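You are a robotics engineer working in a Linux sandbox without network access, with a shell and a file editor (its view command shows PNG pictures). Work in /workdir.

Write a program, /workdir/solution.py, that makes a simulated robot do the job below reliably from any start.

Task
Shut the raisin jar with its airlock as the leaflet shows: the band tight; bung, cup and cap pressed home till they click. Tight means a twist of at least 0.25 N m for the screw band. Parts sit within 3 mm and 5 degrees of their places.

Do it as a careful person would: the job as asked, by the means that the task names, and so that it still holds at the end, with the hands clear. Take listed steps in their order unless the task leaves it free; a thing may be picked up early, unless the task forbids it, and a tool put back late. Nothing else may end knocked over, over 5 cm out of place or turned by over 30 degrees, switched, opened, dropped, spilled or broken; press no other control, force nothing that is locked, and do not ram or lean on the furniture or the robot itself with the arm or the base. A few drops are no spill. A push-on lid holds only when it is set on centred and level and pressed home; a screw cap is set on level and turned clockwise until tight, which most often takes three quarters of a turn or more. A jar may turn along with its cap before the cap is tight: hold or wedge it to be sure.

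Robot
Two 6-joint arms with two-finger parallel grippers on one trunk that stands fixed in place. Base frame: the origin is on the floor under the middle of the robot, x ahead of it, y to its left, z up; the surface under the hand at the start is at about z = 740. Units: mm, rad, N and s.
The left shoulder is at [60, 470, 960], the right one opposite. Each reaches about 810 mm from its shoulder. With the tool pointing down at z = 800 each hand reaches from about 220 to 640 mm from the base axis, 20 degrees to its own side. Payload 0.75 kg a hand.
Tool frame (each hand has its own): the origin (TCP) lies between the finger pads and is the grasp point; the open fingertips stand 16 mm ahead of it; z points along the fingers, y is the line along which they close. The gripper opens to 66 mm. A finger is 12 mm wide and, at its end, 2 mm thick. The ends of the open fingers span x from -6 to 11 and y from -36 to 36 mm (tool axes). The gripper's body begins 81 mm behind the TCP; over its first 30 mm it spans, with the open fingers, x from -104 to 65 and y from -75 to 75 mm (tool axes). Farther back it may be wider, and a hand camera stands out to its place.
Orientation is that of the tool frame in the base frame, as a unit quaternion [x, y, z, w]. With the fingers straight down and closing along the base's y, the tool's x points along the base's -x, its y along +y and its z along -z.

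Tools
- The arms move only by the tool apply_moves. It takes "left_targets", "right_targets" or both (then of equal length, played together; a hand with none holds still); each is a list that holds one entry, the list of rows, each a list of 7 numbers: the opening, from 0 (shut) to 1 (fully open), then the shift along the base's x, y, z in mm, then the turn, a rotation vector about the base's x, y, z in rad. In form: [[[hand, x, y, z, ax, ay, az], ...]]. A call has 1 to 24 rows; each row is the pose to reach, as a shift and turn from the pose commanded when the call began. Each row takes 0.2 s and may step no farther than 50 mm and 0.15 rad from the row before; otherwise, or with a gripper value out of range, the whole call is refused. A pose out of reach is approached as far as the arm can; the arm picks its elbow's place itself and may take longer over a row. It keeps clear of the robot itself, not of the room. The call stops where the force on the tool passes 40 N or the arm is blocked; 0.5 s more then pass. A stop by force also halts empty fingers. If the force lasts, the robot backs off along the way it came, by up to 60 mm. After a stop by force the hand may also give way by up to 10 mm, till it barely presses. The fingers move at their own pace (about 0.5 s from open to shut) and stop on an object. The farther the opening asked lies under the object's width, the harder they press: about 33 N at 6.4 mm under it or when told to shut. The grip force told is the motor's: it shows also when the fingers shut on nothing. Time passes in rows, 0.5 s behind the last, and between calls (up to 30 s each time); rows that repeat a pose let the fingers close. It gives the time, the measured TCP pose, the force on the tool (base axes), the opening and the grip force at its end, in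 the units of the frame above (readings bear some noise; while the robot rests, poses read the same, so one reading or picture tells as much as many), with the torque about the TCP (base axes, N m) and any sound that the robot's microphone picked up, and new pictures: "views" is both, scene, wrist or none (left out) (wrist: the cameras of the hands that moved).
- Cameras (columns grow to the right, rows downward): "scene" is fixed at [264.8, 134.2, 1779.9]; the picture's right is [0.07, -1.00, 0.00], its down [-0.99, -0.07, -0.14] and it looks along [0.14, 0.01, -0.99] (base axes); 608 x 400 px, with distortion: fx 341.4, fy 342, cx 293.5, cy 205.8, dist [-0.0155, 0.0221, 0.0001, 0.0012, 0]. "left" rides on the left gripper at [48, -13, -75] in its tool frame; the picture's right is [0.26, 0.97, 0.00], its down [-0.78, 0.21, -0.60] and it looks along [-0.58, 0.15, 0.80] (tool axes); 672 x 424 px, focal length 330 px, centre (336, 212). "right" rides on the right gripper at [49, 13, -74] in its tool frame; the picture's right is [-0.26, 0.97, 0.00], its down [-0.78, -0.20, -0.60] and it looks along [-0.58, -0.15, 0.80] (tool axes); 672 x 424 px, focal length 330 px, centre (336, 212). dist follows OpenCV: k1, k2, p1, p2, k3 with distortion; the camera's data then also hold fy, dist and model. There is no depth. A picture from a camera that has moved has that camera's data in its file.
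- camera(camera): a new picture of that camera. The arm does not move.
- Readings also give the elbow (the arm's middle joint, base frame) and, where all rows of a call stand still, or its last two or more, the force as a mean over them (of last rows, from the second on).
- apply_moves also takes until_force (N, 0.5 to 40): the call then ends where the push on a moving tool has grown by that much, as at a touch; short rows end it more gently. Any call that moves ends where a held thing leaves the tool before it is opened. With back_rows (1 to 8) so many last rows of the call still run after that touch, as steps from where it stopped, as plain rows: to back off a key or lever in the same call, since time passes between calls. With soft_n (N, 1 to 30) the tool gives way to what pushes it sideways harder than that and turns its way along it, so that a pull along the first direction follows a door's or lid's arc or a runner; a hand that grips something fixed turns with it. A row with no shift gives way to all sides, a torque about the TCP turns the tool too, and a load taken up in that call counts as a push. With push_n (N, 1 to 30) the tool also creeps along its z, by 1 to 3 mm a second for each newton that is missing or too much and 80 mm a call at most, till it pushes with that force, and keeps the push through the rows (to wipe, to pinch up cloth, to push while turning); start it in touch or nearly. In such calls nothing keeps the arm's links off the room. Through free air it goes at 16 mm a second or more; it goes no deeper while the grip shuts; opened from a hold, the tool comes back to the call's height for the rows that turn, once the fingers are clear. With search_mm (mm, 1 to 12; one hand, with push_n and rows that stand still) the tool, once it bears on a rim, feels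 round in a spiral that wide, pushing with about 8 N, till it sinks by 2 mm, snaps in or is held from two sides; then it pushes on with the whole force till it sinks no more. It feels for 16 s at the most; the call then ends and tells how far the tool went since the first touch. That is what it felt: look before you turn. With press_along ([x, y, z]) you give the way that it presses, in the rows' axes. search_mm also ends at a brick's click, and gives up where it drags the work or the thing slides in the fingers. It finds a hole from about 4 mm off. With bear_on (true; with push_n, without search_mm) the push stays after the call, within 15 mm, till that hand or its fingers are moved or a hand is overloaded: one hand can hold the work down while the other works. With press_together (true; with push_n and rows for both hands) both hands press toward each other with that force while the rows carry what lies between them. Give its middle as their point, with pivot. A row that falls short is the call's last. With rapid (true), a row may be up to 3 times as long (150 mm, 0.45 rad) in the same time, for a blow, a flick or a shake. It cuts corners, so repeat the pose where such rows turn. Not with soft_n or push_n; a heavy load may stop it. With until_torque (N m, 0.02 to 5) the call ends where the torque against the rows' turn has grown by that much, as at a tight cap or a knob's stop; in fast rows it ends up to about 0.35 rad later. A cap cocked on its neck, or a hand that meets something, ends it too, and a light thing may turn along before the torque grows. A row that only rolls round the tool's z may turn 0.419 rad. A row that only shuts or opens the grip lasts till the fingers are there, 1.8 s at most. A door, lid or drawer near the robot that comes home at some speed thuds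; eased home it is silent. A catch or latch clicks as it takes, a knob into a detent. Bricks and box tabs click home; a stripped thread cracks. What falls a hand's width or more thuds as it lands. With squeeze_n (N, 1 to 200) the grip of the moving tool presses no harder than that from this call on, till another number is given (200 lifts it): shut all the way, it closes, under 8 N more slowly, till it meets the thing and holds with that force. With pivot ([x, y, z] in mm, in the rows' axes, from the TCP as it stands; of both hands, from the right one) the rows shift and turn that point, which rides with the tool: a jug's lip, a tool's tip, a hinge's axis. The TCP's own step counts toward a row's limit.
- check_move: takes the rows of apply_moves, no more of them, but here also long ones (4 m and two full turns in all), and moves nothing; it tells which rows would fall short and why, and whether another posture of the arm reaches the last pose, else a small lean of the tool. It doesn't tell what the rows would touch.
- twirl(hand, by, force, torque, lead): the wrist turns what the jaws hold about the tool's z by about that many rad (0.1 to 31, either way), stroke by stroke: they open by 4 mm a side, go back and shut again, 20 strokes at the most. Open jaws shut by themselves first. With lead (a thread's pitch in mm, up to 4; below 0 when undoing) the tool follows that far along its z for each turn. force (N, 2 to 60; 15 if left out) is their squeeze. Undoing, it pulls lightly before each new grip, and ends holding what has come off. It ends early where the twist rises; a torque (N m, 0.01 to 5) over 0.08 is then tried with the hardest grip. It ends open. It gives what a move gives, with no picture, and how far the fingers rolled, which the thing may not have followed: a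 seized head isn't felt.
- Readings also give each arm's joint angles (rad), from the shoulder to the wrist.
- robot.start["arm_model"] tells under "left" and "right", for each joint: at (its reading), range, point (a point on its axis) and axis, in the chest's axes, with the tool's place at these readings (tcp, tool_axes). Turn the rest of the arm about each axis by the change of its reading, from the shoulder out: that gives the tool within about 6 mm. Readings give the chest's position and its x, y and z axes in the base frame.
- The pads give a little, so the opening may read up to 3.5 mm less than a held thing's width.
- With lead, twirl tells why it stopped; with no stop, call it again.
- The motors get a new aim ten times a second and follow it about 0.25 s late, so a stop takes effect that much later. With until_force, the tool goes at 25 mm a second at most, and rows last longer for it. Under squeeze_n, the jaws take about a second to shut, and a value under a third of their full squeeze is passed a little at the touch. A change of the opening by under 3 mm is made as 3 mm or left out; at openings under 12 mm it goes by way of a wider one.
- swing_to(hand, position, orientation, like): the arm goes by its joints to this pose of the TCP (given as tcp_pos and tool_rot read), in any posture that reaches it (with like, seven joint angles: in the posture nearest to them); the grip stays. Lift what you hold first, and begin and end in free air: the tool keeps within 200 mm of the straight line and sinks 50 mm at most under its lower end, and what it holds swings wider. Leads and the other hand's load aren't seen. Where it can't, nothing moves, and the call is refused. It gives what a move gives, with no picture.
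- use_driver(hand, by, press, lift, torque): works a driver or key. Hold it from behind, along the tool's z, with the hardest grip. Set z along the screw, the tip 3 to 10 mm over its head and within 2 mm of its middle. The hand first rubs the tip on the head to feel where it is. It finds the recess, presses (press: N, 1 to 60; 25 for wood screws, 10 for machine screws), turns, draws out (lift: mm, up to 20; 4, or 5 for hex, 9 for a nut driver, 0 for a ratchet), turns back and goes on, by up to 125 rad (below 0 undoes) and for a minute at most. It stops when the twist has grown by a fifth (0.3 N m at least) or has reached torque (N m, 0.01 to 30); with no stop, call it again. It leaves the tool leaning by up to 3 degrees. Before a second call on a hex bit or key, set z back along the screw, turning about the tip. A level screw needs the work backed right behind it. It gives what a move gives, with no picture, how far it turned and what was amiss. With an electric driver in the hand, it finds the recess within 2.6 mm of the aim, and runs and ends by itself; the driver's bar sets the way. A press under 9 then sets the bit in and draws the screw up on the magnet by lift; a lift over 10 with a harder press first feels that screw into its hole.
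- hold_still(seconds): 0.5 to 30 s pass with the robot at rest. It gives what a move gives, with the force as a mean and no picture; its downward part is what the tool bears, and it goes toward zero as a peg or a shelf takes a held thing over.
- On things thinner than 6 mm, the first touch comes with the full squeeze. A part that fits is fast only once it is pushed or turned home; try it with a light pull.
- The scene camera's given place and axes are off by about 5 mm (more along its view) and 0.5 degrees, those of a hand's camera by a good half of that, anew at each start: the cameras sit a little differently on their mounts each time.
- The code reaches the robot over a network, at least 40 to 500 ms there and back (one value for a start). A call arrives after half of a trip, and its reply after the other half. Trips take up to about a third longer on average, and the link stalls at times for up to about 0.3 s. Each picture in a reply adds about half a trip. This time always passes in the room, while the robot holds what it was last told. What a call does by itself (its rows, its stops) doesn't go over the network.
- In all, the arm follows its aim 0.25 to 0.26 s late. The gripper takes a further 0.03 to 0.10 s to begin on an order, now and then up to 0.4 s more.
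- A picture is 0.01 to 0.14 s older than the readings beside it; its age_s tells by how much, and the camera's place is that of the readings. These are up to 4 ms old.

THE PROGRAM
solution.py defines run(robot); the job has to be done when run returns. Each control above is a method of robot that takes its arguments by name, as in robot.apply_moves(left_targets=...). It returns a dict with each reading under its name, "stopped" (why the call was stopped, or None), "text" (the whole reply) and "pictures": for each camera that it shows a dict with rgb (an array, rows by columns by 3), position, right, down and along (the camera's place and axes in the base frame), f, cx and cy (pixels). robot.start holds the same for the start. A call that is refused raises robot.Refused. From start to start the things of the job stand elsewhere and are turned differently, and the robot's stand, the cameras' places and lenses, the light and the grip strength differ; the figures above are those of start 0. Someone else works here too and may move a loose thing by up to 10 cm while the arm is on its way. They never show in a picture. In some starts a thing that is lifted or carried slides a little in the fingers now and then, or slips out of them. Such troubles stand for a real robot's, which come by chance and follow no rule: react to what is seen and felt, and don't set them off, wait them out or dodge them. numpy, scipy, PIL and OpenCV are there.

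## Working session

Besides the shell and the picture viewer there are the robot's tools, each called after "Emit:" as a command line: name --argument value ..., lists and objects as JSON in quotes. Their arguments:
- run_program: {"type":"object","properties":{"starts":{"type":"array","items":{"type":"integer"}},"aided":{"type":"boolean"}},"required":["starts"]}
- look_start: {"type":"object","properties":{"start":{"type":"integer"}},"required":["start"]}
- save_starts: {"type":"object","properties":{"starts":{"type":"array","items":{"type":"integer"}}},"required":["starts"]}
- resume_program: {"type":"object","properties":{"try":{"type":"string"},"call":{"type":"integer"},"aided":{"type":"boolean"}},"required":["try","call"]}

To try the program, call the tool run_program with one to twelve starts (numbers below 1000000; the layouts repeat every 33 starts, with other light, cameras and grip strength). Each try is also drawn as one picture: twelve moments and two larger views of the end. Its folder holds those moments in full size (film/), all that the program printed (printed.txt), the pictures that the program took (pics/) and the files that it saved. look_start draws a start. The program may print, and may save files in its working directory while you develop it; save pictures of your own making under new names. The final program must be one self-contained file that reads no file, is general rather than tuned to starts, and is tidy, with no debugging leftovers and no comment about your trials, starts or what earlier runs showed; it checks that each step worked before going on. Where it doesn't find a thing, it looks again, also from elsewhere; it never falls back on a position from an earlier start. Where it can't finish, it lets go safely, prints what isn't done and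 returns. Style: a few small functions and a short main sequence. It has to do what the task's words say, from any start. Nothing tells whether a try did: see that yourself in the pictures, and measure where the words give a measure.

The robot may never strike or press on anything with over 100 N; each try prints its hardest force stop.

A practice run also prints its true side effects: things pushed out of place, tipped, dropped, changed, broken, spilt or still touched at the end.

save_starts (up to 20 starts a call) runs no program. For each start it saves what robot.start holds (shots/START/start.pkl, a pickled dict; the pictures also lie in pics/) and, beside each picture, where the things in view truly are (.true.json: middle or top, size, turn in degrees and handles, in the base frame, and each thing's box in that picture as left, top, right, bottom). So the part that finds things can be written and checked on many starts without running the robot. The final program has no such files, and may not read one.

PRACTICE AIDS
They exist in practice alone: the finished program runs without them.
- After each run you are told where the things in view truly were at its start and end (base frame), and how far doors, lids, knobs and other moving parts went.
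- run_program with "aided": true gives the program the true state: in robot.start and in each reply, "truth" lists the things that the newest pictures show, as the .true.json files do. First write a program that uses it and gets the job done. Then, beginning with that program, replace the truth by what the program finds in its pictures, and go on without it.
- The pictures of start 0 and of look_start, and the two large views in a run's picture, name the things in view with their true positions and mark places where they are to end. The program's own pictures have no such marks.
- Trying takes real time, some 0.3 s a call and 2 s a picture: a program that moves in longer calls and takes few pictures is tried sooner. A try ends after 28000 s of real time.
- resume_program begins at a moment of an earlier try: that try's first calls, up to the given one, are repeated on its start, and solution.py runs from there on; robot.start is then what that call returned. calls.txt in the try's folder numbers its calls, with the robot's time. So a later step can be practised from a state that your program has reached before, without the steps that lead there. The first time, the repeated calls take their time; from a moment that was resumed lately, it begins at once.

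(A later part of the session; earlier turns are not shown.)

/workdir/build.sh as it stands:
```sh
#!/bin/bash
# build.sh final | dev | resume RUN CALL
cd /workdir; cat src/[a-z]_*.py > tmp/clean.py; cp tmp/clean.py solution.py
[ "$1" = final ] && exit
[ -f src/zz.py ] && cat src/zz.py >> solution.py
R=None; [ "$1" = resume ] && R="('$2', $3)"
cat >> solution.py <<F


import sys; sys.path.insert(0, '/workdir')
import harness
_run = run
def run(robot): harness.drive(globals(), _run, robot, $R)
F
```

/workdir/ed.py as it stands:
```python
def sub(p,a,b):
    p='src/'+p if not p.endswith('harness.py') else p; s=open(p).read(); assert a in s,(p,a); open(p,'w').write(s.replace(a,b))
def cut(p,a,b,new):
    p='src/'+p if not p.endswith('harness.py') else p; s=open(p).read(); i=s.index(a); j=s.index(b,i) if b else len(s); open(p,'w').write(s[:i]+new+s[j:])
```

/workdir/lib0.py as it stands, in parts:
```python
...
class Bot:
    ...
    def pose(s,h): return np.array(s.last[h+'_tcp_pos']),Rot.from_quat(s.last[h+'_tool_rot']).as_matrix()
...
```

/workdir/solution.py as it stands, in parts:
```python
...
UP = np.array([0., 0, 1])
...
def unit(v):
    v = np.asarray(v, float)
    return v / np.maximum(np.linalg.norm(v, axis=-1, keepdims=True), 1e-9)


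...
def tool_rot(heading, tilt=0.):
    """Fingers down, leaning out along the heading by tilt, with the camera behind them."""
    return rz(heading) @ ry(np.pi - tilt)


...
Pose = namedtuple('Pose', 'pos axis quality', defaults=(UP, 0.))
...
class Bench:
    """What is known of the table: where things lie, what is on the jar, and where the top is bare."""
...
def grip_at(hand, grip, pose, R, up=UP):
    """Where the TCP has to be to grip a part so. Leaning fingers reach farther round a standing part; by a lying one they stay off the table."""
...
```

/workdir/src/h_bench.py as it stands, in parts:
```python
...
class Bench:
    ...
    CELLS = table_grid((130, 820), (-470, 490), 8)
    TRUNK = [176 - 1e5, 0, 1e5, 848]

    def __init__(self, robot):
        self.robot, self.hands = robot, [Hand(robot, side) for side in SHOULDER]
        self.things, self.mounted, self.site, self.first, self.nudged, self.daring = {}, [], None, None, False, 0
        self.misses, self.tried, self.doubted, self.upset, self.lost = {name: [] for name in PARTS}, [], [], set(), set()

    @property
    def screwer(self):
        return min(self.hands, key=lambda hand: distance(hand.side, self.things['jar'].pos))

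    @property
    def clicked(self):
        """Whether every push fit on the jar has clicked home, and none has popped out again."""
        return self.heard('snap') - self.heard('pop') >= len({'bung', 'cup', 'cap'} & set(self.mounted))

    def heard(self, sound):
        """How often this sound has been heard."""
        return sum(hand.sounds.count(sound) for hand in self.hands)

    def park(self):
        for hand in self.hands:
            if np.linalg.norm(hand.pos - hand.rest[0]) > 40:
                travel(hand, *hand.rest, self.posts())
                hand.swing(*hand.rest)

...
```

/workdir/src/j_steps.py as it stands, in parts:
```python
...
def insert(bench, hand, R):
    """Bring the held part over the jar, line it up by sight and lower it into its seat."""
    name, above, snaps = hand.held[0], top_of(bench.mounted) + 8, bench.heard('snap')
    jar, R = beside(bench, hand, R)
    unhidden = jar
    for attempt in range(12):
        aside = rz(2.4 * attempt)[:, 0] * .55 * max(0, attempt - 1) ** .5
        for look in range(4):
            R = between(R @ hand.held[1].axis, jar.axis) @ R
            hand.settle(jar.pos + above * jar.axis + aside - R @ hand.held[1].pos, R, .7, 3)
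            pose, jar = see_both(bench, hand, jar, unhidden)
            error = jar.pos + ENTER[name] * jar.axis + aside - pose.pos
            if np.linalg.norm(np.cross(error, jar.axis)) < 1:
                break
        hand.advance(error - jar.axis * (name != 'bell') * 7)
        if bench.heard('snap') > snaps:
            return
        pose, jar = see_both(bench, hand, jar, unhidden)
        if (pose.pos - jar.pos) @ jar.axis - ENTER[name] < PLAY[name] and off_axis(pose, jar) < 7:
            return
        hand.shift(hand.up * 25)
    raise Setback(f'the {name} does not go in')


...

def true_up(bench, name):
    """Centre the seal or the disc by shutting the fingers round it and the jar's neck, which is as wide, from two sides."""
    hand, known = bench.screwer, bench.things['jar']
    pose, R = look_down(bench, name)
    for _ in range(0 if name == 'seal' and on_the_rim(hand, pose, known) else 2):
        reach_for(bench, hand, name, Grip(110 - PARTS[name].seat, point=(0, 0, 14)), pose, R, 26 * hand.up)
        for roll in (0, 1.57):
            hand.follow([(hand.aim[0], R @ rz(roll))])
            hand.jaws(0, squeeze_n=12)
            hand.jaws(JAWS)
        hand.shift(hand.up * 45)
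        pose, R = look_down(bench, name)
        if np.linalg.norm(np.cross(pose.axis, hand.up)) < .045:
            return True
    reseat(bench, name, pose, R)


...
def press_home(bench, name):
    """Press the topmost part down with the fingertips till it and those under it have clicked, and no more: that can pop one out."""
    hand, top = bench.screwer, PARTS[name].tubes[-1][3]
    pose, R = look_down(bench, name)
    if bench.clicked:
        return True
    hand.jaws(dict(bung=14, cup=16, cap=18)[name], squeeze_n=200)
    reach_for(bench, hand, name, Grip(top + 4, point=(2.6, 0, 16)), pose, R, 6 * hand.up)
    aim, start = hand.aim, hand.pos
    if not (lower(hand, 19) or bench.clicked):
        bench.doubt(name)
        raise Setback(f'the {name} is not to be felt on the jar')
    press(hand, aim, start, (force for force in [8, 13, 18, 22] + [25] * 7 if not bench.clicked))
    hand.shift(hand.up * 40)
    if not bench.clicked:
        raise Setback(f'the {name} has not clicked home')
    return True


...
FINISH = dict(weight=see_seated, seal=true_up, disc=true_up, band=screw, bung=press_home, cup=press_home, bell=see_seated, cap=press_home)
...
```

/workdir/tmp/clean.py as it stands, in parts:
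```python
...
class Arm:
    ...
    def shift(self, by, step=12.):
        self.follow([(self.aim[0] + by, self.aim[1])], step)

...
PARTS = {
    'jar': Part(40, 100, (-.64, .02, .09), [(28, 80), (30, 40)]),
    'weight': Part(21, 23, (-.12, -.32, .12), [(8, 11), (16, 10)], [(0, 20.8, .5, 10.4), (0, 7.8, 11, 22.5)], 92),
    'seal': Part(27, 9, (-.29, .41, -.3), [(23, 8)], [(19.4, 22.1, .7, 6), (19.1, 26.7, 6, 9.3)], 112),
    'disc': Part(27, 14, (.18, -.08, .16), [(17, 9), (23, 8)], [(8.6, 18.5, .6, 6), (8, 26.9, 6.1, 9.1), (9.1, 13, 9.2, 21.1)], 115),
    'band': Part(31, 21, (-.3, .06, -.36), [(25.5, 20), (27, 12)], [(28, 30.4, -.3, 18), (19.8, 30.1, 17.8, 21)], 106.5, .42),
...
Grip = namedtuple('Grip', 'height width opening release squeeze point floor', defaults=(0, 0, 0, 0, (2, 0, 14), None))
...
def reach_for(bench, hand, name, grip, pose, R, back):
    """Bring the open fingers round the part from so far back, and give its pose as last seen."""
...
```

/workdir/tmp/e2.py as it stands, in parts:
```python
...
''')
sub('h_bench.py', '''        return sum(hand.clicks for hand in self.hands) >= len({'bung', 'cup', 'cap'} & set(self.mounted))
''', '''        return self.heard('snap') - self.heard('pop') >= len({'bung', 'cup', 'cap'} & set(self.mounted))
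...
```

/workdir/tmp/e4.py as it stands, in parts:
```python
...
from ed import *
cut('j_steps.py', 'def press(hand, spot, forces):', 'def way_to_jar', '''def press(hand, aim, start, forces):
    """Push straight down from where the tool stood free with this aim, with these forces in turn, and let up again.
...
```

```bash
cd /workdir; python3 - <<'E'
from ed import *
sub('h_bench.py',"""        self.misses, self.tried, self.doubted, self.upset, self.lost = {name: [] for name in PARTS}, [], [], set(), set()
""","""        self.misses, self.tried, self.doubted, self.upset, self.lost = {name: [] for name in PARTS}, [], [], set(), set()
        self.silent_presses = 0
""")
sub('h_bench.py','''        """Whether every push fit on the jar has clicked home, and none has popped out again."""
        return self.heard('snap') - self.heard('pop') >= len({'bung', 'cup', 'cap'} & set(self.mounted))
''','''        """Whether every push fit on the jar has clicked home. One that has popped out has to click again, or else get two full presses."""
        popped = max(0, self.heard('pop') - self.silent_presses // 2)
        return self.heard('snap') - popped >= len({'bung', 'cup', 'cap'} & set(self.mounted))
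''')
sub('j_steps.py',"""    aim, start = hand.aim, hand.pos
    if not (lower""","""    aim, start, sounds = hand.aim, hand.pos, hand.sounds
    if not (lower""")
sub('j_steps.py',"""    hand.shift(hand.up * 40)
    if not bench.clicked:
""","""    hand.shift(hand.up * 40)
    bench.silent_presses += hand.sounds == sounds and 'pop' in sounds
    if not bench.clicked:
""")
sub('j_steps.py','''        reach_for(bench, hand, name, Grip(110 - PARTS[name].seat, point=(0, 0, 14)), pose, R, 26 * hand.up)
''','''        reach_for(bench, hand, name, round_neck(hand, name, pose, R), pose, R, 26 * hand.up)
''')
sub('j_steps.py','''def true_up(bench, name):''','''def round_neck(hand, name, pose, R):
    """The grip round a part and the jar's neck. A part that leans has ridden up on the rim, so the neck is lower, and the way it leans."""
    lean = pose.axis - hand.up
    to_neck = 10 * lean - 21 * np.linalg.norm(lean) * hand.up
    return Grip(110 - PARTS[name].seat, point=([0, 0, 14] - to_neck @ R) * [1, -hand.mirror, 1])


def true_up(bench, name):''')
E
ls old/*zz* old/*/zz.py tmp/zz* 2>/dev/null | tail; sed -n 50,140p harness.py | cut -c1-260; sed -n 120,150p runs/057_start1047/calls.txt | tr '\n' '|'; grep -n "to_neck" src/*.py
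```

```text
old/zz_backlash.py
old/zz_drop.py
        def g(*a, **k):
            if before: before(*a, **k)
            r = f(*a, **k)
            if after: after(r, *a, **k)
            return r
        owner.__setitem__(name, g) if isinstance(owner, dict) else setattr(owner, name, g)
    def named(shape):
        for n, p in G['PARTS'].items():
            if p.tubes and list(shape.tubes) == list(p.tubes): return n
        return 'jar'
    def fitted(r, view, shape, guess, reach, *a, **k):
        n = named(shape); top = 118 * (n == 'jar'); at = lambda p: p.pos + top * p.axis
        say(f'  fit {n} r{np.max(reach)}', at(r), 'd', at(r) - at(guess), 'ax', np.degrees(r.axis[:2]) if r.axis[2] > .9 else r.axis.round(2).tolist(), f'q{r.quality:.2f}', P.tr(n))
        new = G.get('LAST') is not view; G['LAST'] = view; png = lambda im: cv2.imencode('.png', im, [cv2.IMWRITE_PNG_COMPRESSION, 1])[1]
        pickle.dump(dict(call=P.n, name=n, who=sys._getframe(2 + (sys._getframe(2).f_code.co_name == 'fit_wider')).f_code.co_name, first=sys._getframe(2).f_locals.get('first'), caller=sys._getframe(3).f_code.co_name, shape=tuple(shape), guess=tuple(guess), arg
                         view=new and dict(rgb=png(view.rgb), open=png(view.open), eye=view.eye, axes=view.axes, f=view.f, mid=view.mid)), P.fits); P.fits.flush()
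    def played(r, arm, poses, **how):
        extra = {k: v for k, v in r.items() if not k.startswith(('left', 'right', 'chest')) and k not in ('time_s', 'text', 'stopped', 'truth', 'pictures', 'stops so far')}
        who = sys._getframe(2).f_code.co_name; who2 = sys._getframe(3).f_code.co_name
        if how or r['stopped'] or extra or who2 in ('press', 'screw', 'stroke'):
            say(f"  {who}/{who2} t{r['time_s']}", arm.pos, 'aim', arm.aim[0], 'F', r[arm.side + '_force'], 'T', r[arm.side + '_torque'], f"w{arm.width} q5 {r[arm.side + '_joint angles'][-1]:.2f}", how or '', (r['stopped'] or '')[:90], extra or '')
    def settled(r, arm, p, R, *a, **k): say("  settle err", arm.pos - p, f"{np.degrees(np.linalg.norm(G['rotvec'](arm.rot @ R.T))):.1f}deg")
    def surveyed(r, b, *a):
        say('survey', ' '.join(f"{n}:{p.quality:.2f}" + (f"({np.linalg.norm(G['centre'](n, p)[:2] - P.T[NAME[n]]['centre'][:2]):.0f})" if NAME[n] in P.T else '') for n, p in b.things.items() if n not in b.mounted), *[P.tr(n) for n in ['jar'] + b.mounted[-2:]])
    wrap(G, 'fit', fitted); wrap(G['Arm'], 'play', played); wrap(G['Arm'], 'settle', settled); wrap(G['Bench'], 'survey', surveyed)
    wrap(G['Hand'], 'calibrate', lambda r, h: say('calibrate', h.side, r, h.askew))
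    wrap(G, 'pick', None, lambda b, n, g: say('PICK', n, g.grip.height, g.hand.side, 'q', np.round(G['ik'](g.hand.side, G['grip_at'](g.hand, g.grip, b.things[n], g.rot), g.rot), 2).tolist(), f'tilt {np.degrees(np.arccos(-g.rot[2, 2])):.0f} yz {np.degrees(g.rot
    wrap(G, 'jar_site', lambda r, b: say('site', b.things['jar'].pos, '->', r[0], r[1] and r[1].hand.side, r[2]))
    def both(r, b, h, j, *a, **k):
        if k: return
        pose, jar = r; n = h.held[0]; d = G['between'](jar.axis, G['UP']) @ (pose.pos + (G['PARTS'][n].tubes[-1][3] / 2) * pose.axis - jar.pos); t, tj = P.T.get(NAME[n]), P.T.get(NAME['jar'])
        e = np.array(t['centre']) - tj['centre'] + [0, 0, 59] if t and tj else d * np.nan
        say(f'  BOTH {n} rel', d, 'true', e, 'err', G['rz'](-G['bearing'](h.side, h.pos)) @ (d - e), f"tilt {np.degrees(np.linalg.norm(np.cross(pose.axis, jar.axis))):.1f}/{t and t['tilt']} q {pose.quality:.2f} {jar.quality:.2f} z {h.pos[2]:.1f}")
    wrap(G, 'see_both', both)
    wrap(G['Arm'], 'advance', lambda r, h, by, *a: say(f'  ADV {sys._getframe(2).f_code.co_name} by', by, f'left {r:.1f}', 'at', h.pos))
    wrap(G, 'pick', lambda r, b, n, g: say('  held', g.hand.held[1].pos, np.degrees(g.hand.held[1].axis), g.hand.width))
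    for f in ('insert', 'beside', 'screw', 'set_aside', 'press', 'let_go', 'stroke', 'true_up', 'press_home', 'see_seated', 'look_around', 'reseat'):
        if f in G: wrap(G, f, lambda r, *a, f=f, **k: f in ('press', 'screw', 'stroke') and say(f, '->', a[0].sounds if f == 'press' else r), lambda *a, f=f, **k: say(f.upper(), *[x for x in a if isinstance(x, str)]))
    def preload(r, b, robot):
        jar = np.array(P.T[NAME['jar']]['centre']); on = [n for n in ('weight', 'seal', 'disc', 'band', 'bung', 'cup', 'bell', 'cap') if NAME[n] not in P.T or P.T[NAME[n]]['centre'][2] > 825]
        b.mounted = on; b.things.update({n: G['Pose'](np.zeros(3), quality=2) for n in on}); b.things['jar'] = G['Pose'](np.r_[jar[:2], 740])
        for n in on[:len(on) - int(os.path.exists('/workdir/tmp/back') and open('/workdir/tmp/back').read())]: del G['FINISH'][n]
        b.hands[0].sounds = open('/workdir/tmp/sounds').read() if os.path.exists('/workdir/tmp/sounds') else 'snap' * len({'bung', 'cup', 'cap'} & set(on))
        say('PRELOAD', on)
    if P.resumed or 'left_joint angles' in P.start and P.start['time_s'] > 20: wrap(G['Bench'], '__init__', preload)
    wrap(G['Hand'], 'learn', lambda r, h, seen, known, along, *a: say(f'  LEARN {sys._getframe(2).f_code.co_name} post', (lambda e: np.r_[seen.pos + along * seen.axis - e.pos - along * e.axis, np.degrees(seen.axis - e.axis)[:2]])(h.expect(known)), 'bias', np.d
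    def shown(r, v, n, pose):
        ri, ro, _, top = G['PARTS'][n].tubes[-1]; px = v.project(pose.pos + G['circle']((ri + ro) / 2, top) @ G['between'](G['UP'], pose.axis).T); o = v.at(v.open, px) > 0
        say(f'  shows {n} {r}', np.median(v.at(v.tints, px)[o], 0).round(2).tolist(), f"like{G['likeness'](v.at(v.tints, px), G['PARTS'][n].colour, .6, 1.7)[o].mean():.2f}")
    wrap(G, 'shows', shown)
    def looked(r, b, n, *a): say(f'  DOWN {n} tilt {np.degrees(np.linalg.norm(np.cross(r[0].axis, b.screwer.up))):.1f} q{r[0].quality:.2f} z{r[0].pos[2] - b.screwer.expect(b.things["jar"]).pos[2]:.1f}', P.tr(n), P.tr('jar'))
    if 'look_down' in G: wrap(G, 'look_down', looked)
    wrap(G['Hand'], 'look', lambda r, h, *a, **k: sys._getframe(2).f_code.co_name == 'true_up' and say('  SHUT', P.tr(sys._getframe(2).f_locals['name']), P.tr('jar')))
    G['FINISH'].update({n: G[f.__name__] for n, f in G['FINISH'].items()})
    init = G['Setback'].__init__
    G['Setback'].__init__ = lambda s, why: (say('SETBACK', why), Exception.__init__(s, why))[1]
def drive(G, main, robot, resume=None):
    P = Proxy(robot, load(f'/workdir/runs/{resume[0]}/tape.pkl'), resume[1]) if resume else Proxy(robot)
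    watch(G, P)
    try: main(P)
    except Done: pass
    except Exception: P.say(traceback.format_exc()); print(traceback.format_exc()[-600:])
    P.say('END', *[P.tr(n) for n in NAME]); return P
120 210.9 s apply_moves|121 211.9 s apply_moves|122 212.9 s apply_moves|123 213.8 s apply_moves|124 214.6 s apply_moves|125 215.4 s apply_moves|126 216.2 s apply_moves|127 216.9 s apply_moves|128 217.7 s apply_moves|129 218.5 s apply_moves|130 219.3 s apply_moves|131 219.3 s camera|132 220.2 s apply_moves|133 225.8 s apply_moves|134 226.8 s apply_moves|135 229.8 s apply_moves|136 235.3 s apply_moves|137 236.3 s apply_moves|138 237.7 s apply_moves|139 238.5 s apply_moves|140 241.8 s apply_moves|141 243.6 s apply_moves|142 243.7 s camera|143 264.5 s apply_moves|144 265.3 s swing_to|145 265.4 s camera|146 268.9 s apply_moves|147 273.7 s apply_moves|148 274.7 s apply_moves|149 276.5 s apply_moves|150 276.6 s camera|src/j_steps.py:215:    to_neck = 10 * lean - 21 * np.linalg.norm(lean) * hand.up
src/j_steps.py:216:    return Grip(110 - PARTS[name].seat, point=([0, 0, 14] - to_neck @ R) * [1, -hand.mirror, 1])
```

```bash
cd /workdir; python3 - <<'E'
from ed import *
cut('h_bench.py','    def heard(self, sound):','    def park(self):','''    @property
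    def sounds(self):
        return ''.join(hand.sounds for hand in self.hands)

''')
sub('h_bench.py',"self.heard('pop')","self.sounds.count('pop')")
sub('h_bench.py',"self.heard('snap')","self.sounds.count('snap')")
sub('j_steps.py',"bench.heard('snap')","bench.sounds.count('snap')")
sub('j_steps.py',"hand.aim, hand.pos, hand.sounds","hand.aim, hand.pos, bench.sounds")
sub('j_steps.py',"hand.sounds == sounds","bench.sounds == sounds")
E
grep -n "heard" src/*.py; echo 1 > tmp/back; rm -f tmp/sounds
cat > src/zz.py <<'E'

for _n in ('disc', 'band', 'bung', 'cup', 'bell', 'cap'): del FINISH[_n]
E
./build.sh dev; python3 -m py_compile solution.py
```

```text
src/a_motion.py:101:        self.sounds += str(reply.get('heard') or '')
```

Emit:
resume_program --try "057_start1047" --call 144 --aided true

```text
start 1047: the program ran to its end; ended at 493 s after 134 calls; force stops 1, the hardest at 40 N; side effects: none; picture: runs/058_start1047/film.png
truly, at the start (base frame, mm): raisin jar middle [515.0, 9.0, 799.0], turned 113.0 degrees; stoneware weight middle [386.0, 174.0, 752.0], turned -55.0 degrees; jar seal middle [291.0, 80.0, 745.0], turned -88.0 degrees; lid disc middle [631.0, 151.0, 750.0], turned 124.0 degrees; airlock bell middle [390.0, 14.0, 755.0], turned -20.0 degrees; screw band middle [287.0, -30.0, 750.0], turned 140.0 degrees; bored bung middle [363.0, 61.0, 749.0], turned -97.0 degrees; airlock cup middle [430.0, -103.0, 756.0], turned 155.0 degrees; vent cap middle [278.0, -193.0, 746.0], turned -99.0 degrees; airlock block middle [540.0, -170.0, 750.0], turned -90.0 degrees; dried starter pack middle [335.0, 275.0, 748.0], turned -4.0 degrees; salt pack middle [445.0, 275.0, 748.0], turned 5.0 degrees; brown mailer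 right inner wall middle [401.0, 379.0, 741.0], turned to -0.0 degrees (shut 90.0, open 0.0)
truly, at the end (base frame, mm): raisin jar middle [463.0, 152.0, 799.0], turned 111.0 degrees; stoneware weight middle [463.0, 151.0, 844.0], turned -49.0 degrees; jar seal middle [463.0, 150.0, 863.0], turned -145.0 degrees; lid disc middle [631.0, 151.0, 750.0], turned 124.0 degrees; airlock bell middle [390.0, 14.0, 755.0], turned -20.0 degrees; screw band middle [287.0, -30.0, 750.0], turned 140.0 degrees; bored bung middle [363.0, 61.0, 749.0], turned -97.0 degrees; airlock cup middle [430.0, -103.0, 756.0], turned 155.0 degrees; vent cap middle [278.0, -193.0, 746.0], turned -99.0 degrees; brown mailer front wall middle [319.0, 570.0, 741.0], turned to 0.0 degrees (shut 90.0, open 0.0); brown mailer right front ear middle [320.0, 458.0, 741.0], turned to -0.0 degrees (shut 90.0, open 0.0); brown mailer middle [401.0, 570.0, 741.0], turned -90.0 degrees; brown mailer left front ear middle [320.0, 683.0, 741.0], turned to -0.0 degrees (shut 90.0, open 0.0); brown mailer right outer wall middle [401.0, 446.0, 741.0], turned to -0.0 degrees (shut 90.0, open 0.0); mill deck middle [490.0, -592.0, 758.0], turned -90.0 degrees; brown mailer left outer wall middle [401.0, 694.0, 741.0], turned to -0.0 degrees (shut 90.0, open 0.0)
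truly, parts that move: brown mailer right inner wall turns from 90 (shut) to 0 (open) degrees: -0 at the start, -0 to -0 on the way, -0 at the end; brown mailer front wall turns from 90 (shut) to 0 (open) degrees: 0 at the start, 0 to 0 on the way, 0 at the end; brown mailer right front ear turns from 90 (shut) to 0 (open) degrees: -0 at the start, -0 to -0 on the way, -0 at the end; brown mailer left front ear turns from 90 (shut) to 0 (open) degrees: -0 at the start, -0 to -0 on the way, -0 at the end; brown mailer right outer wall turns from 90 (shut) to 0 (open) degrees: -0 at the start, -0 to -0 on the way, -0 at the end; brown mailer left outer wall turns from 90 (shut) to 0 (open) degrees: -0 at the start, -0 to -0 on the way, -0 at the end; brown mailer right wall top turns from 90 (shut) to 0 (open) degrees: -0 at the start, -0 to -0 on the way, -0 at the end; brown mailer right back ear turns from 90 (shut) to 0 (open) degrees: 0 at the start, 0 to 0 on the way, 0 at the end
stopped in row 1 (left hand): the force on the tool passed its limit at 40 N (the readings are from after the stop)
```

```bash
cd /workdir; cat runs/058_start1047/printed.txt; grep -v "settle err\|LEARN" runs/058_start1047/out.txt | cut -c1-250 | tail -150
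```

```text
stopped in row 1 (left hand): the force on the tool passed its limit at 40 N (the readings are from after the stop)
[0] PRELOAD ['weight']
[2] calibrate left True [-0.8 -1.4  0.5]
[4] calibrate right True [-1.  -1.7  4.4]
[5] survey jar:0.82(6) seal:0.36(5) disc:0.87(9) band:0.72(6) bung:0.80(8) cup:0.68(22) bell:0.66(8) cap:0.92(9) block:0.79 <jar 464,151 z740-858 yaw111 tilt0> <weight 465,149 z832-855 yaw-49 tilt0>
[5] LOOK_AROUND
[30] survey jar:0.82(6) seal:0.36(5) disc:0.87(9) band:0.73(6) bung:0.81(8) cup:0.68(22) bell:0.65(8) cap:0.92(9) block:0.81(11) <jar 464,151 z740-858 yaw111 tilt0> <weight 465,149 z832-855 yaw-49 tilt0>
[30] SEE_SEATED weight
[35]   fit weight r14 [466.9 145.5 832. ] d [-3.1 -7.5  0. ] ax [-0.2  0.2] q0.47 <weight 465,149 z832-855 yaw-49 tilt0>
[35]   fit jar r1.5 [466.4 146.8 856.6] d [-0.3  1.2 -1.4] ax [-0.3  0.1] q0.34 <jar 464,151 z740-858 yaw111 tilt0>
[35]   fit weight r2 [467.  145.5 831.7] d [ 0.4 -1.3  1.1] ax [-0.5  0.3] q0.45 <weight 465,149 z832-855 yaw-49 tilt0>
[35]   shows weight True [-0.18000000715255737, -0.3499999940395355, 0.12999999523162842] like0.98
[35]   DOWN weight tilt 0.5 q0.45 z91.7 <weight 465,149 z832-855 yaw-49 tilt0> <jar 464,151 z740-858 yaw111 tilt0>
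[38] survey jar:0.82(6) seal:0.38(5) disc:0.86(9) band:0.74(6) bung:0.81(8) cup:0.69(22) bell:0.65(8) cap:0.91(9) block:0.80(9) <jar 464,151 z740-858 yaw111 tilt0> <weight 465,149 z832-855 yaw-49 tilt0>
[38] site [470. 153. 740.] -> [470. 153. 740.] None []
[39] survey jar:0.83(6) seal:0.37(5) disc:0.88(9) band:0.73(6) bung:0.79(8) cup:0.69(22) bell:0.65(8) cap:0.92(9) block:0.80(9) <jar 464,151 z740-858 yaw111 tilt0> <weight 465,149 z832-855 yaw-49 tilt0>
[39] PICK seal 4.5 left q [-0.5, 0.7, 1.87, -0.85, 0.4, -1.57] tilt 24 yz 0 skew 0
[43]   fit seal r13 [414.3 222.5 732.9] d [-4.7  3.5 -7.1] ax [0.  0.2] q0.70 <seal 414,219 z740-750 yaw150 tilt180>
[45]   fit seal r4 [413.3 223.9 733. ] d [-0.9  1.3  0. ] ax [0.  0.2] q0.62 <seal 414,219 z740-750 yaw150 tilt180>
[48]   fit seal r4 [413.6 223.9 733. ] d [ 0.3 -0.   0. ] ax [0.1 0.2] q0.63 <seal 414,219 z740-750 yaw150 tilt180>
[52]   follow/shift t358.1 [388.9 225.  755.1] aim [388.9 225.  755.1] F [-0.7, 1.7, 5.6] T [-0.01, -0.11, 0.01] w22.6 q5 1.51  stopped in row 1 (left hand): the force on the tool passed its limit at 40 N (the readings {'stopped in row 1 (left hand)'
[52] SETBACK stopped in row 1 (left hand): the force on the tool passed its limit at 40 N (the readings are from after the stop)
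[58] survey jar:0.82(6) seal:0.36(5) disc:0.87(9) band:0.73(6) bung:0.80(8) cup:0.69(22) bell:0.65(8) cap:0.92(9) block:0.79(11) <jar 464,151 z740-858 yaw111 tilt0> <weight 465,149 z832-855 yaw-49 tilt0>
[58] PICK seal 4.5 left q [-0.42, 0.81, 1.62, -0.67, 0.64, 1.69] tilt 24 yz 0 skew 0
[62]   fit seal r13 [417.6 219.  732.3] d [ 2.8 -2.1 -1.9] ax [ 0.2 -0.6] q0.42 <seal 414,219 z740-750 yaw150 tilt180>
[64]   fit seal r4 [414.6 218.5 733. ] d [-3.  -0.6  0.7] ax [ 0.2 -0.7] q0.43 <seal 414,219 z740-750 yaw150 tilt180>
[66]   fit seal r4 [414.6 218.6 732.8] d [ 0.   0.1 -0.2] ax [ 0.2 -0.7] q0.44 <seal 414,219 z740-750 yaw150 tilt180>
[70]   ADV reach_for by [ -1.2  -0.3 -12.8] left 4.8 at [437.  220.3 757.5]
[75]   ADV reach_for by [-0.4 -0.1 -1.8] left 1.8 at [437.1 220.3 757.4]
[76]   fit seal r1.5 [414.8 219.  732.7] d [ 0.2  0.4 -0.1] ax [ 0.3 -0.7] q0.42 <seal 414,219 z740-750 yaw150 tilt180>
[77]   jaws/shut_on t392.6 [438.2 220.5 757.5] aim [439.8 220.1 758.8] F [-3.4, 3.2, 11.4] T [0.1, 0.06, 0.09] w7.8 q5 -1.69 {'squeeze_n': 15}  
[77]   held [  8.1 -22.5  23.3] [-24.2  -0.  -51.9] 7.8
[77] INSERT
[77] BESIDE
[81]   fit seal r4.0 [429.4  89.  879.1] d [-0.2  0.1  1.4] ax [1.2 1.9] q0.46 <seal 429,94 z882-894 yaw-149 tilt178>
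[81]   fit weight r14 [461.9 144.8 831.7] d [-5.  -7.6  7.1] ax [-0.6  0.4] q0.31 <weight 465,149 z832-855 yaw-49 tilt0>
[81]   fit jar r1.5 [459.9 145.5 856.1] d [-1.7  0.5 -1.7] ax [-0.3  0.4] q0.31 <jar 464,151 z740-858 yaw111 tilt0>
[83]   fit seal r1.0 [424.2  81.6 867.9] d [-0. -0.  0.] ax [-0.2  0.5] q0.47 <seal 424,87 z871-884 yaw-149 tilt178>
[83]   fit weight r12 [460.4 145.3 831.4] d [ 0.3 -0.   1.3] ax [-0.3  0.5] q0.31 <weight 465,149 z832-855 yaw-49 tilt0>
[83]   fit jar r1.5 [458.6 146.  855.6] d [-1.6  0.4 -1.8] ax [-0.   0.6] q0.22 <jar 464,151 z740-858 yaw111 tilt0>
[86]   fit seal r1.0 [458.4 146.3 862.3] d [ 0.  -0.   0.1] ax [0.4 0.6] q0.46 <seal 458,150 z866-877 yaw-149 tilt178>
[86]   fit weight r12 [461.4 146.1 838. ] d [2.8 0.4 8.4] ax [-0.2  0.7] q0.21 <weight 465,149 z832-855 yaw-49 tilt0>
[86]   fit jar r1.5 [461.5 145.9 864.4] d [ 0.2 -0.6  0.4] ax [-0.3  0.8] q0.32 <jar 464,151 z740-858 yaw111 tilt0>
[86]   fit weight r12 [461.4 146.1 838. ] d [2.8 0.4 8.4] ax [-0.2  0.7] q0.21 <weight 465,149 z832-855 yaw-49 tilt0>
[86]   fit jar r1.5 [461.5 145.9 864.4] d [ 0.2 -0.6  0.4] ax [-0.3  0.8] q0.32 <jar 464,151 z740-858 yaw111 tilt0>
[86]   BOTH seal rel [ -3.    0.4 120.6] true [ -6.  -1. 131.] err [  1.5   2.9 -10.4] tilt 0.7/178 q 0.46 0.21 z 885.8
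[88]   fit seal r1.0 [460.9 147.  872.7] d [-0. -0.  0.] ax [0.2 1.4] q0.40 <seal 460,151 z876-887 yaw-149 tilt179>
[88]   fit weight r12 [465.  144.5 835.8] d [ 3.4 -1.  -2.6] ax [-0.2  0.9] q0.31 <weight 465,149 z832-855 yaw-49 tilt0>
[88]   fit jar r1.5 [463.8 146.1 859.9] d [-1.2  1.2 -1.9] ax [0.2 0.8] q0.28 <jar 464,151 z740-858 yaw111 tilt0>
[88]   fit weight r12 [460.5 151.3 834.5] d [1.8 5.6 4.9] ax [-0.   0.6] q0.23 <weight 465,149 z832-855 yaw-49 tilt0>
[88]   fit jar r1.5 [460.6 151.3 860.5] d [ 0.1 -0.3 -0. ] ax [0.1 0.6] q0.17 <jar 464,151 z740-858 yaw111 tilt0>
[88]   BOTH seal rel [ -2.9   0.8 135.5] true [ -4.   0. 142.] err [ 0.4  1.3 -6.5] tilt 0.5/179 q 0.40 0.31 z 896.0
[92]   fit seal r1.0 [464.  146.8 867.4] d [ 0.  -0.1  0.1] ax [0.4 1.2] q0.42 <seal 463,151 z871-882 yaw-149 tilt179>
[92]   fit weight r12 [466.1 143.2 834.5] d [ 2.4 -2.5  0.6] ax [0.4 0.8] q0.30 <weight 465,149 z832-855 yaw-49 tilt0>
[92]   fit jar r1.5 [465.  144.9 858.8] d [-1.3  1.4 -1.7] ax [0.6 0.6] q0.36 <jar 464,151 z740-858 yaw111 tilt0>
[92]   fit weight r12 [459.9 151.  842.7] d [ 1.2  5.3 13.1] ax [-0.2  0.7] q0.24 <weight 465,149 z832-855 yaw-49 tilt0>
[92]   fit jar r1.5 [458.1 151.5 867.1] d [-1.7  0.2 -1.6] ax [-0.2  0.6] q0.15 <jar 464,151 z740-858 yaw111 tilt0>
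[92]   BOTH seal rel [ -1.1   1.9 131.3] true [ -1.   0. 137.] err [-1.2  1.4 -5.7] tilt 0.6/179 q 0.42 0.30 z 890.7
[94]   fit seal r1.0 [465.1 145.4 866.9] d [-0. -0.  0.] ax [0.6 0.8] q0.42 <seal 465,150 z870-882 yaw-149 tilt178>
[94]   fit weight r12 [465.5 143.7 835.5] d [ 0.8 -1.   2.8] ax [0.7 0.5] q0.36 <weight 465,149 z832-855 yaw-49 tilt0>
[94]   fit jar r1.5 [464.5 145.2 859.8] d [-1.4  1.3 -1.8] ax [0.9 0.3] q0.36 <jar 464,151 z740-858 yaw111 tilt0>
[94]   fit weight r12 [463.8 163.3 828.1] d [ 5.2 17.6 -1.5] ax [-0.   0.6] q0.19 <weight 465,149 z832-855 yaw-49 tilt0>
[94]   fit jar r1.5 [463.7 163.5 854. ] d [-0.  -0.1 -0.1] ax [-0.1  0.5] q0.06 <jar 464,151 z740-858 yaw111 tilt0>
[94]   BOTH seal rel [  0.5   0.1 129.8] true [  1.  -1. 136.] err [-1.1  0.6 -6.2] tilt 0.6/178 q 0.42 0.36 z 890.3
[98]   ADV insert by [ -0.8  -0.2 -20.2] left 7.8 at [475.9 165.7 877.6]
[99]   fit seal r1.0 [466.8 146.  853.8] d [ 0.1 -0.1  0.2] ax [0.6 1.2] q0.31 <seal 466,150 z858-869 yaw-149 tilt179>
[99]   fit seal r4.0 [466.6 145.9 854.5] d [-0.1 -0.2  0.8] ax [0.5 2.3] q0.38 <seal 466,150 z858-869 yaw-149 tilt179>
[99]   fit weight r12 [466.3 143.9 834.8] d [ 2.2 -1.2  1.1] ax [1.1 0.3] q0.31 <weight 466,149 z832-856 yaw-49 tilt0>
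[99]   fit jar r1.5 [467.  144.1 860.9] d [0.3 0.  0.1] ax [1.1 0.2] q0.38 <jar 464,151 z740-858 yaw111 tilt0>
[99]   fit weight r12 [465.3 145.6 835.3] d [ 6.6 -0.1  5.7] ax [-0.2  0.6] q0.21 <weight 466,149 z832-856 yaw-49 tilt0>
[99]   fit jar r1.5 [465.3 144.5 862.2] d [ 0.1 -1.3  0.9] ax [-0.2  0.8] q0.38 <jar 464,151 z740-858 yaw111 tilt0>
[99]   BOTH seal rel [ -0.3   2.  116.2] true [  2.  -1. 123.] err [-3.7  1.  -6.8] tilt 2.2/179 q 0.38 0.31 z 877.1
[99] LET_GO
[104] survey jar:0.62(8) disc:0.87(9) band:0.74(6) bung:0.79(8) cup:0.68(22) bell:0.66(8) cap:0.92(9) block:0.80(11) <jar 464,151 z740-858 yaw111 tilt0> <weight 465,149 z832-855 yaw-49 tilt0> <seal 464,153 z858-867 yaw-148 tilt180>
[104] TRUE_UP seal
[109]   fit seal r14 [464.9 149.8 850.6] d [-0.1 -2.6  3.5] ax [-1.6  1. ] q0.45 <seal 464,153 z858-867 yaw-148 tilt180>
[109]   shows seal True [-0.6299999952316284, 0.5, -0.4000000059604645] like0.71
[109]   DOWN seal tilt 1.4 q0.45 z115.5 <seal 464,153 z858-867 yaw-148 tilt180> <jar 464,151 z740-858 yaw111 tilt0>
[110]   fit weight r14 [468.  146.3 829.7] d [ 2.8 -6.2  2.5] ax [-0.8 -0.2] q0.37 <weight 465,149 z832-855 yaw-49 tilt0>
[110]   fit jar r1.5 [466.5 147.1 855.9] d [-1.2  0.9  0.2] ax [-0.9 -0.2] q0.30 <jar 464,151 z740-858 yaw111 tilt0>
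[110]   fit weight r14 [467.5 146.3 830.7] d [ 2.4 -3.5  0.1] ax [-0.5  0. ] q0.39 <weight 465,149 z832-855 yaw-49 tilt0>
[110]   fit jar r1.5 [466.7 147.6 856.8] d [-0.5  1.3  0. ] ax [-0.6  0.1] q0.36 <jar 464,151 z740-858 yaw111 tilt0>
[112]   fit seal r4 [464.6 149.8 850.8] d [-0.3 -0.   0.2] ax [-1.7  1. ] q0.42 <seal 464,153 z858-867 yaw-148 tilt180>
[116]   ADV reach_for by [  0.2  -0.7 -26.7] left 0.0 at [464.9 150.2 862.4]
[117]   fit seal r1.5 [463.7 150.1 850.8] d [-0.9  0.2 -0.1] ax [-1.8  0.9] q0.38 <seal 464,153 z858-867 yaw-148 tilt180>
[119]   jaws/true_up t458.5 [460.6 151.  858.5] aim [466.5 150.8 867.6] F [-5.6, 2.4, 1.7] T [0.09, 0.01, 0.08] w52.7 q5 0.03 {'squeeze_n': 12}  
[122]   jaws/true_up t463.8 [463.7 151.9 858.1] aim [466.5 150.8 867.6] F [-4.3, 3.4, 0.1] T [-0.19, -0.12, 0.05] w53.3 q5 -1.54 {'squeeze_n': 12}  
[128]   fit seal r14 [464.8 147.2 850.9] d [ 0.  -2.8  3.8] ax [-1.5  0.6] q0.43 <seal 463,150 z858-867 yaw-145 tilt180>
[128]   fit seal r12 [465.  147.1 850.3] d [ 0.2 -2.9  3.1] ax [-3.9  1.3] q0.43 <seal 463,150 z858-867 yaw-145 tilt180>
[128]   fit seal r22 [464.7 147.2 851. ] d [-0.  -2.8  3.9] ax [-1.3  0.5] q0.43 <seal 463,150 z858-867 yaw-145 tilt180>
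[128]   shows seal True [-0.6299999952316284, 0.5, -0.3799999952316284] like0.71
[128]   DOWN seal tilt 1.1 q0.43 z115.8 <seal 463,150 z858-867 yaw-145 tilt180> <jar 463,152 z740-858 yaw111 tilt0>
[130] END <weight 463,151 z832-855 yaw-49 tilt0> <seal 463,150 z858-867 yaw-145 tilt180> <disc 631,151 z740-761 yaw124 tilt0> <band 287,-30 z740-761 yaw140 tilt0> <bung 363,61 z740-759 yaw-97 tilt0> <bell 390,14 z740-770 yaw-20 tilt0> <cap 278,-193 z
```

View /workdir/runs/058_start1047/film.png

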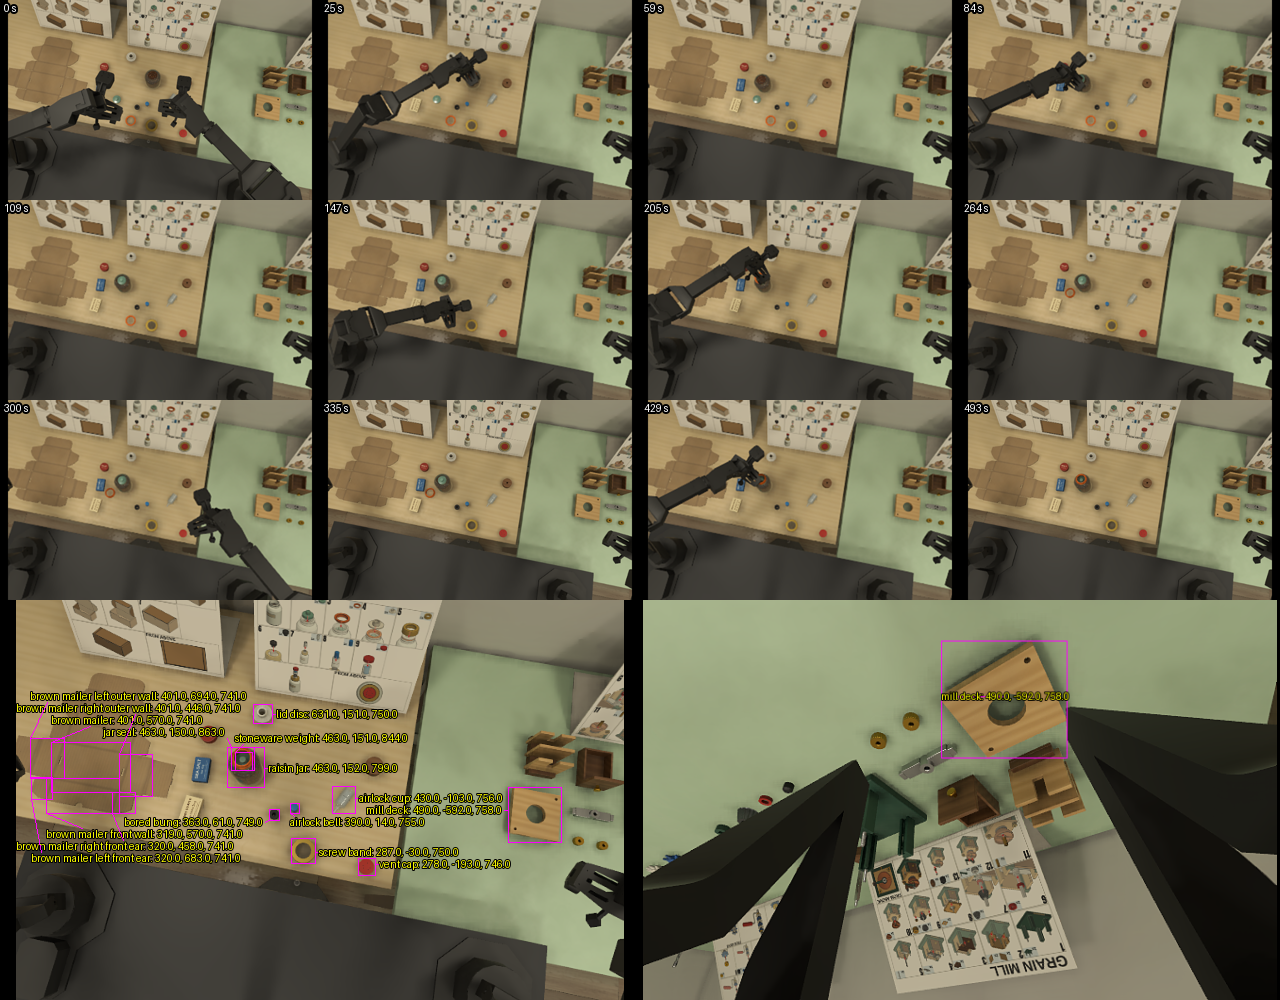

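```bash
cd /workdir; rm src/zz.py; ./build.sh final; python3 -m py_compile solution.py; python3 - <<'E'
import numpy as np, types
from solution import *
np.set_printoptions(precision=1,suppress=True)
for mirror in (1,-1):
  for spin in (0,1.,2.5):
    h=types.SimpleNamespace(up=UP,mirror=mirror); R=tool_rot(spin)
    d=np.array([.6,.8,0]); pose=Pose(6.8*d+116.5*UP, unit(UP-.287*d))
    old=grip_at(h,Grip(-2,point=(0,0,14)),pose,R)+R@[0,0,16]; new=grip_at(h,round_neck(h,'seal',pose,R),pose,R)+R@[0,0,16]
    flat=Pose(112*UP); print('tips old',old,'new',new,'flat',grip_at(h,round_neck(h,'seal',flat,R),flat,R)+R@[0,0,16])
b=Bench.__new__(Bench); b.mounted=['bung','cup','cap']
for s,n in (('snapsnapsnap',0),('snapsnap',0),('snapsnap',4),('snapsnapsnappop',0),('snapsnapsnappop',1),('snapsnapsnappop',2),('snapsnapsnappopsnap',0)):
    b.hands=[types.SimpleNamespace(sounds=s)]; b.silent_presses=n; print(s,n,b.clicked)
E
cp -r src old/src_059; cp solution.py old/solution_059.py; tail -3 solution.py; grep -c "harness\|truth" solution.py
```

```text
tips old [  3.1   4.1 113.2] new [  1.4   1.9 107. ] flat [  0.   0. 108.]
tips old [  3.1   4.1 113.2] new [  1.4   1.9 107. ] flat [  0.   0. 108.]
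tips old [  3.1   4.1 113.2] new [  1.4   1.9 107. ] flat [ -0.   0. 108.]
tips old [  3.1   4.1 113.2] new [  1.4   1.9 107. ] flat [  0.   0. 108.]
tips old [  3.1   4.1 113.2] new [  1.4   1.9 107. ] flat [  0.   0. 108.]
tips old [  3.1   4.1 113.2] new [  1.4   1.9 107. ] flat [ -0.   0. 108.]
snapsnapsnap 0 True
snapsnap 0 False
snapsnap 4 False
snapsnapsnappop 0 False
snapsnapsnappop 1 False
snapsnapsnappop 2 True
snapsnapsnappopsnap 0 True
    persist(clear_away, bench)
    if undone:
        print('Not done:', ', '.join(undone))
0
```

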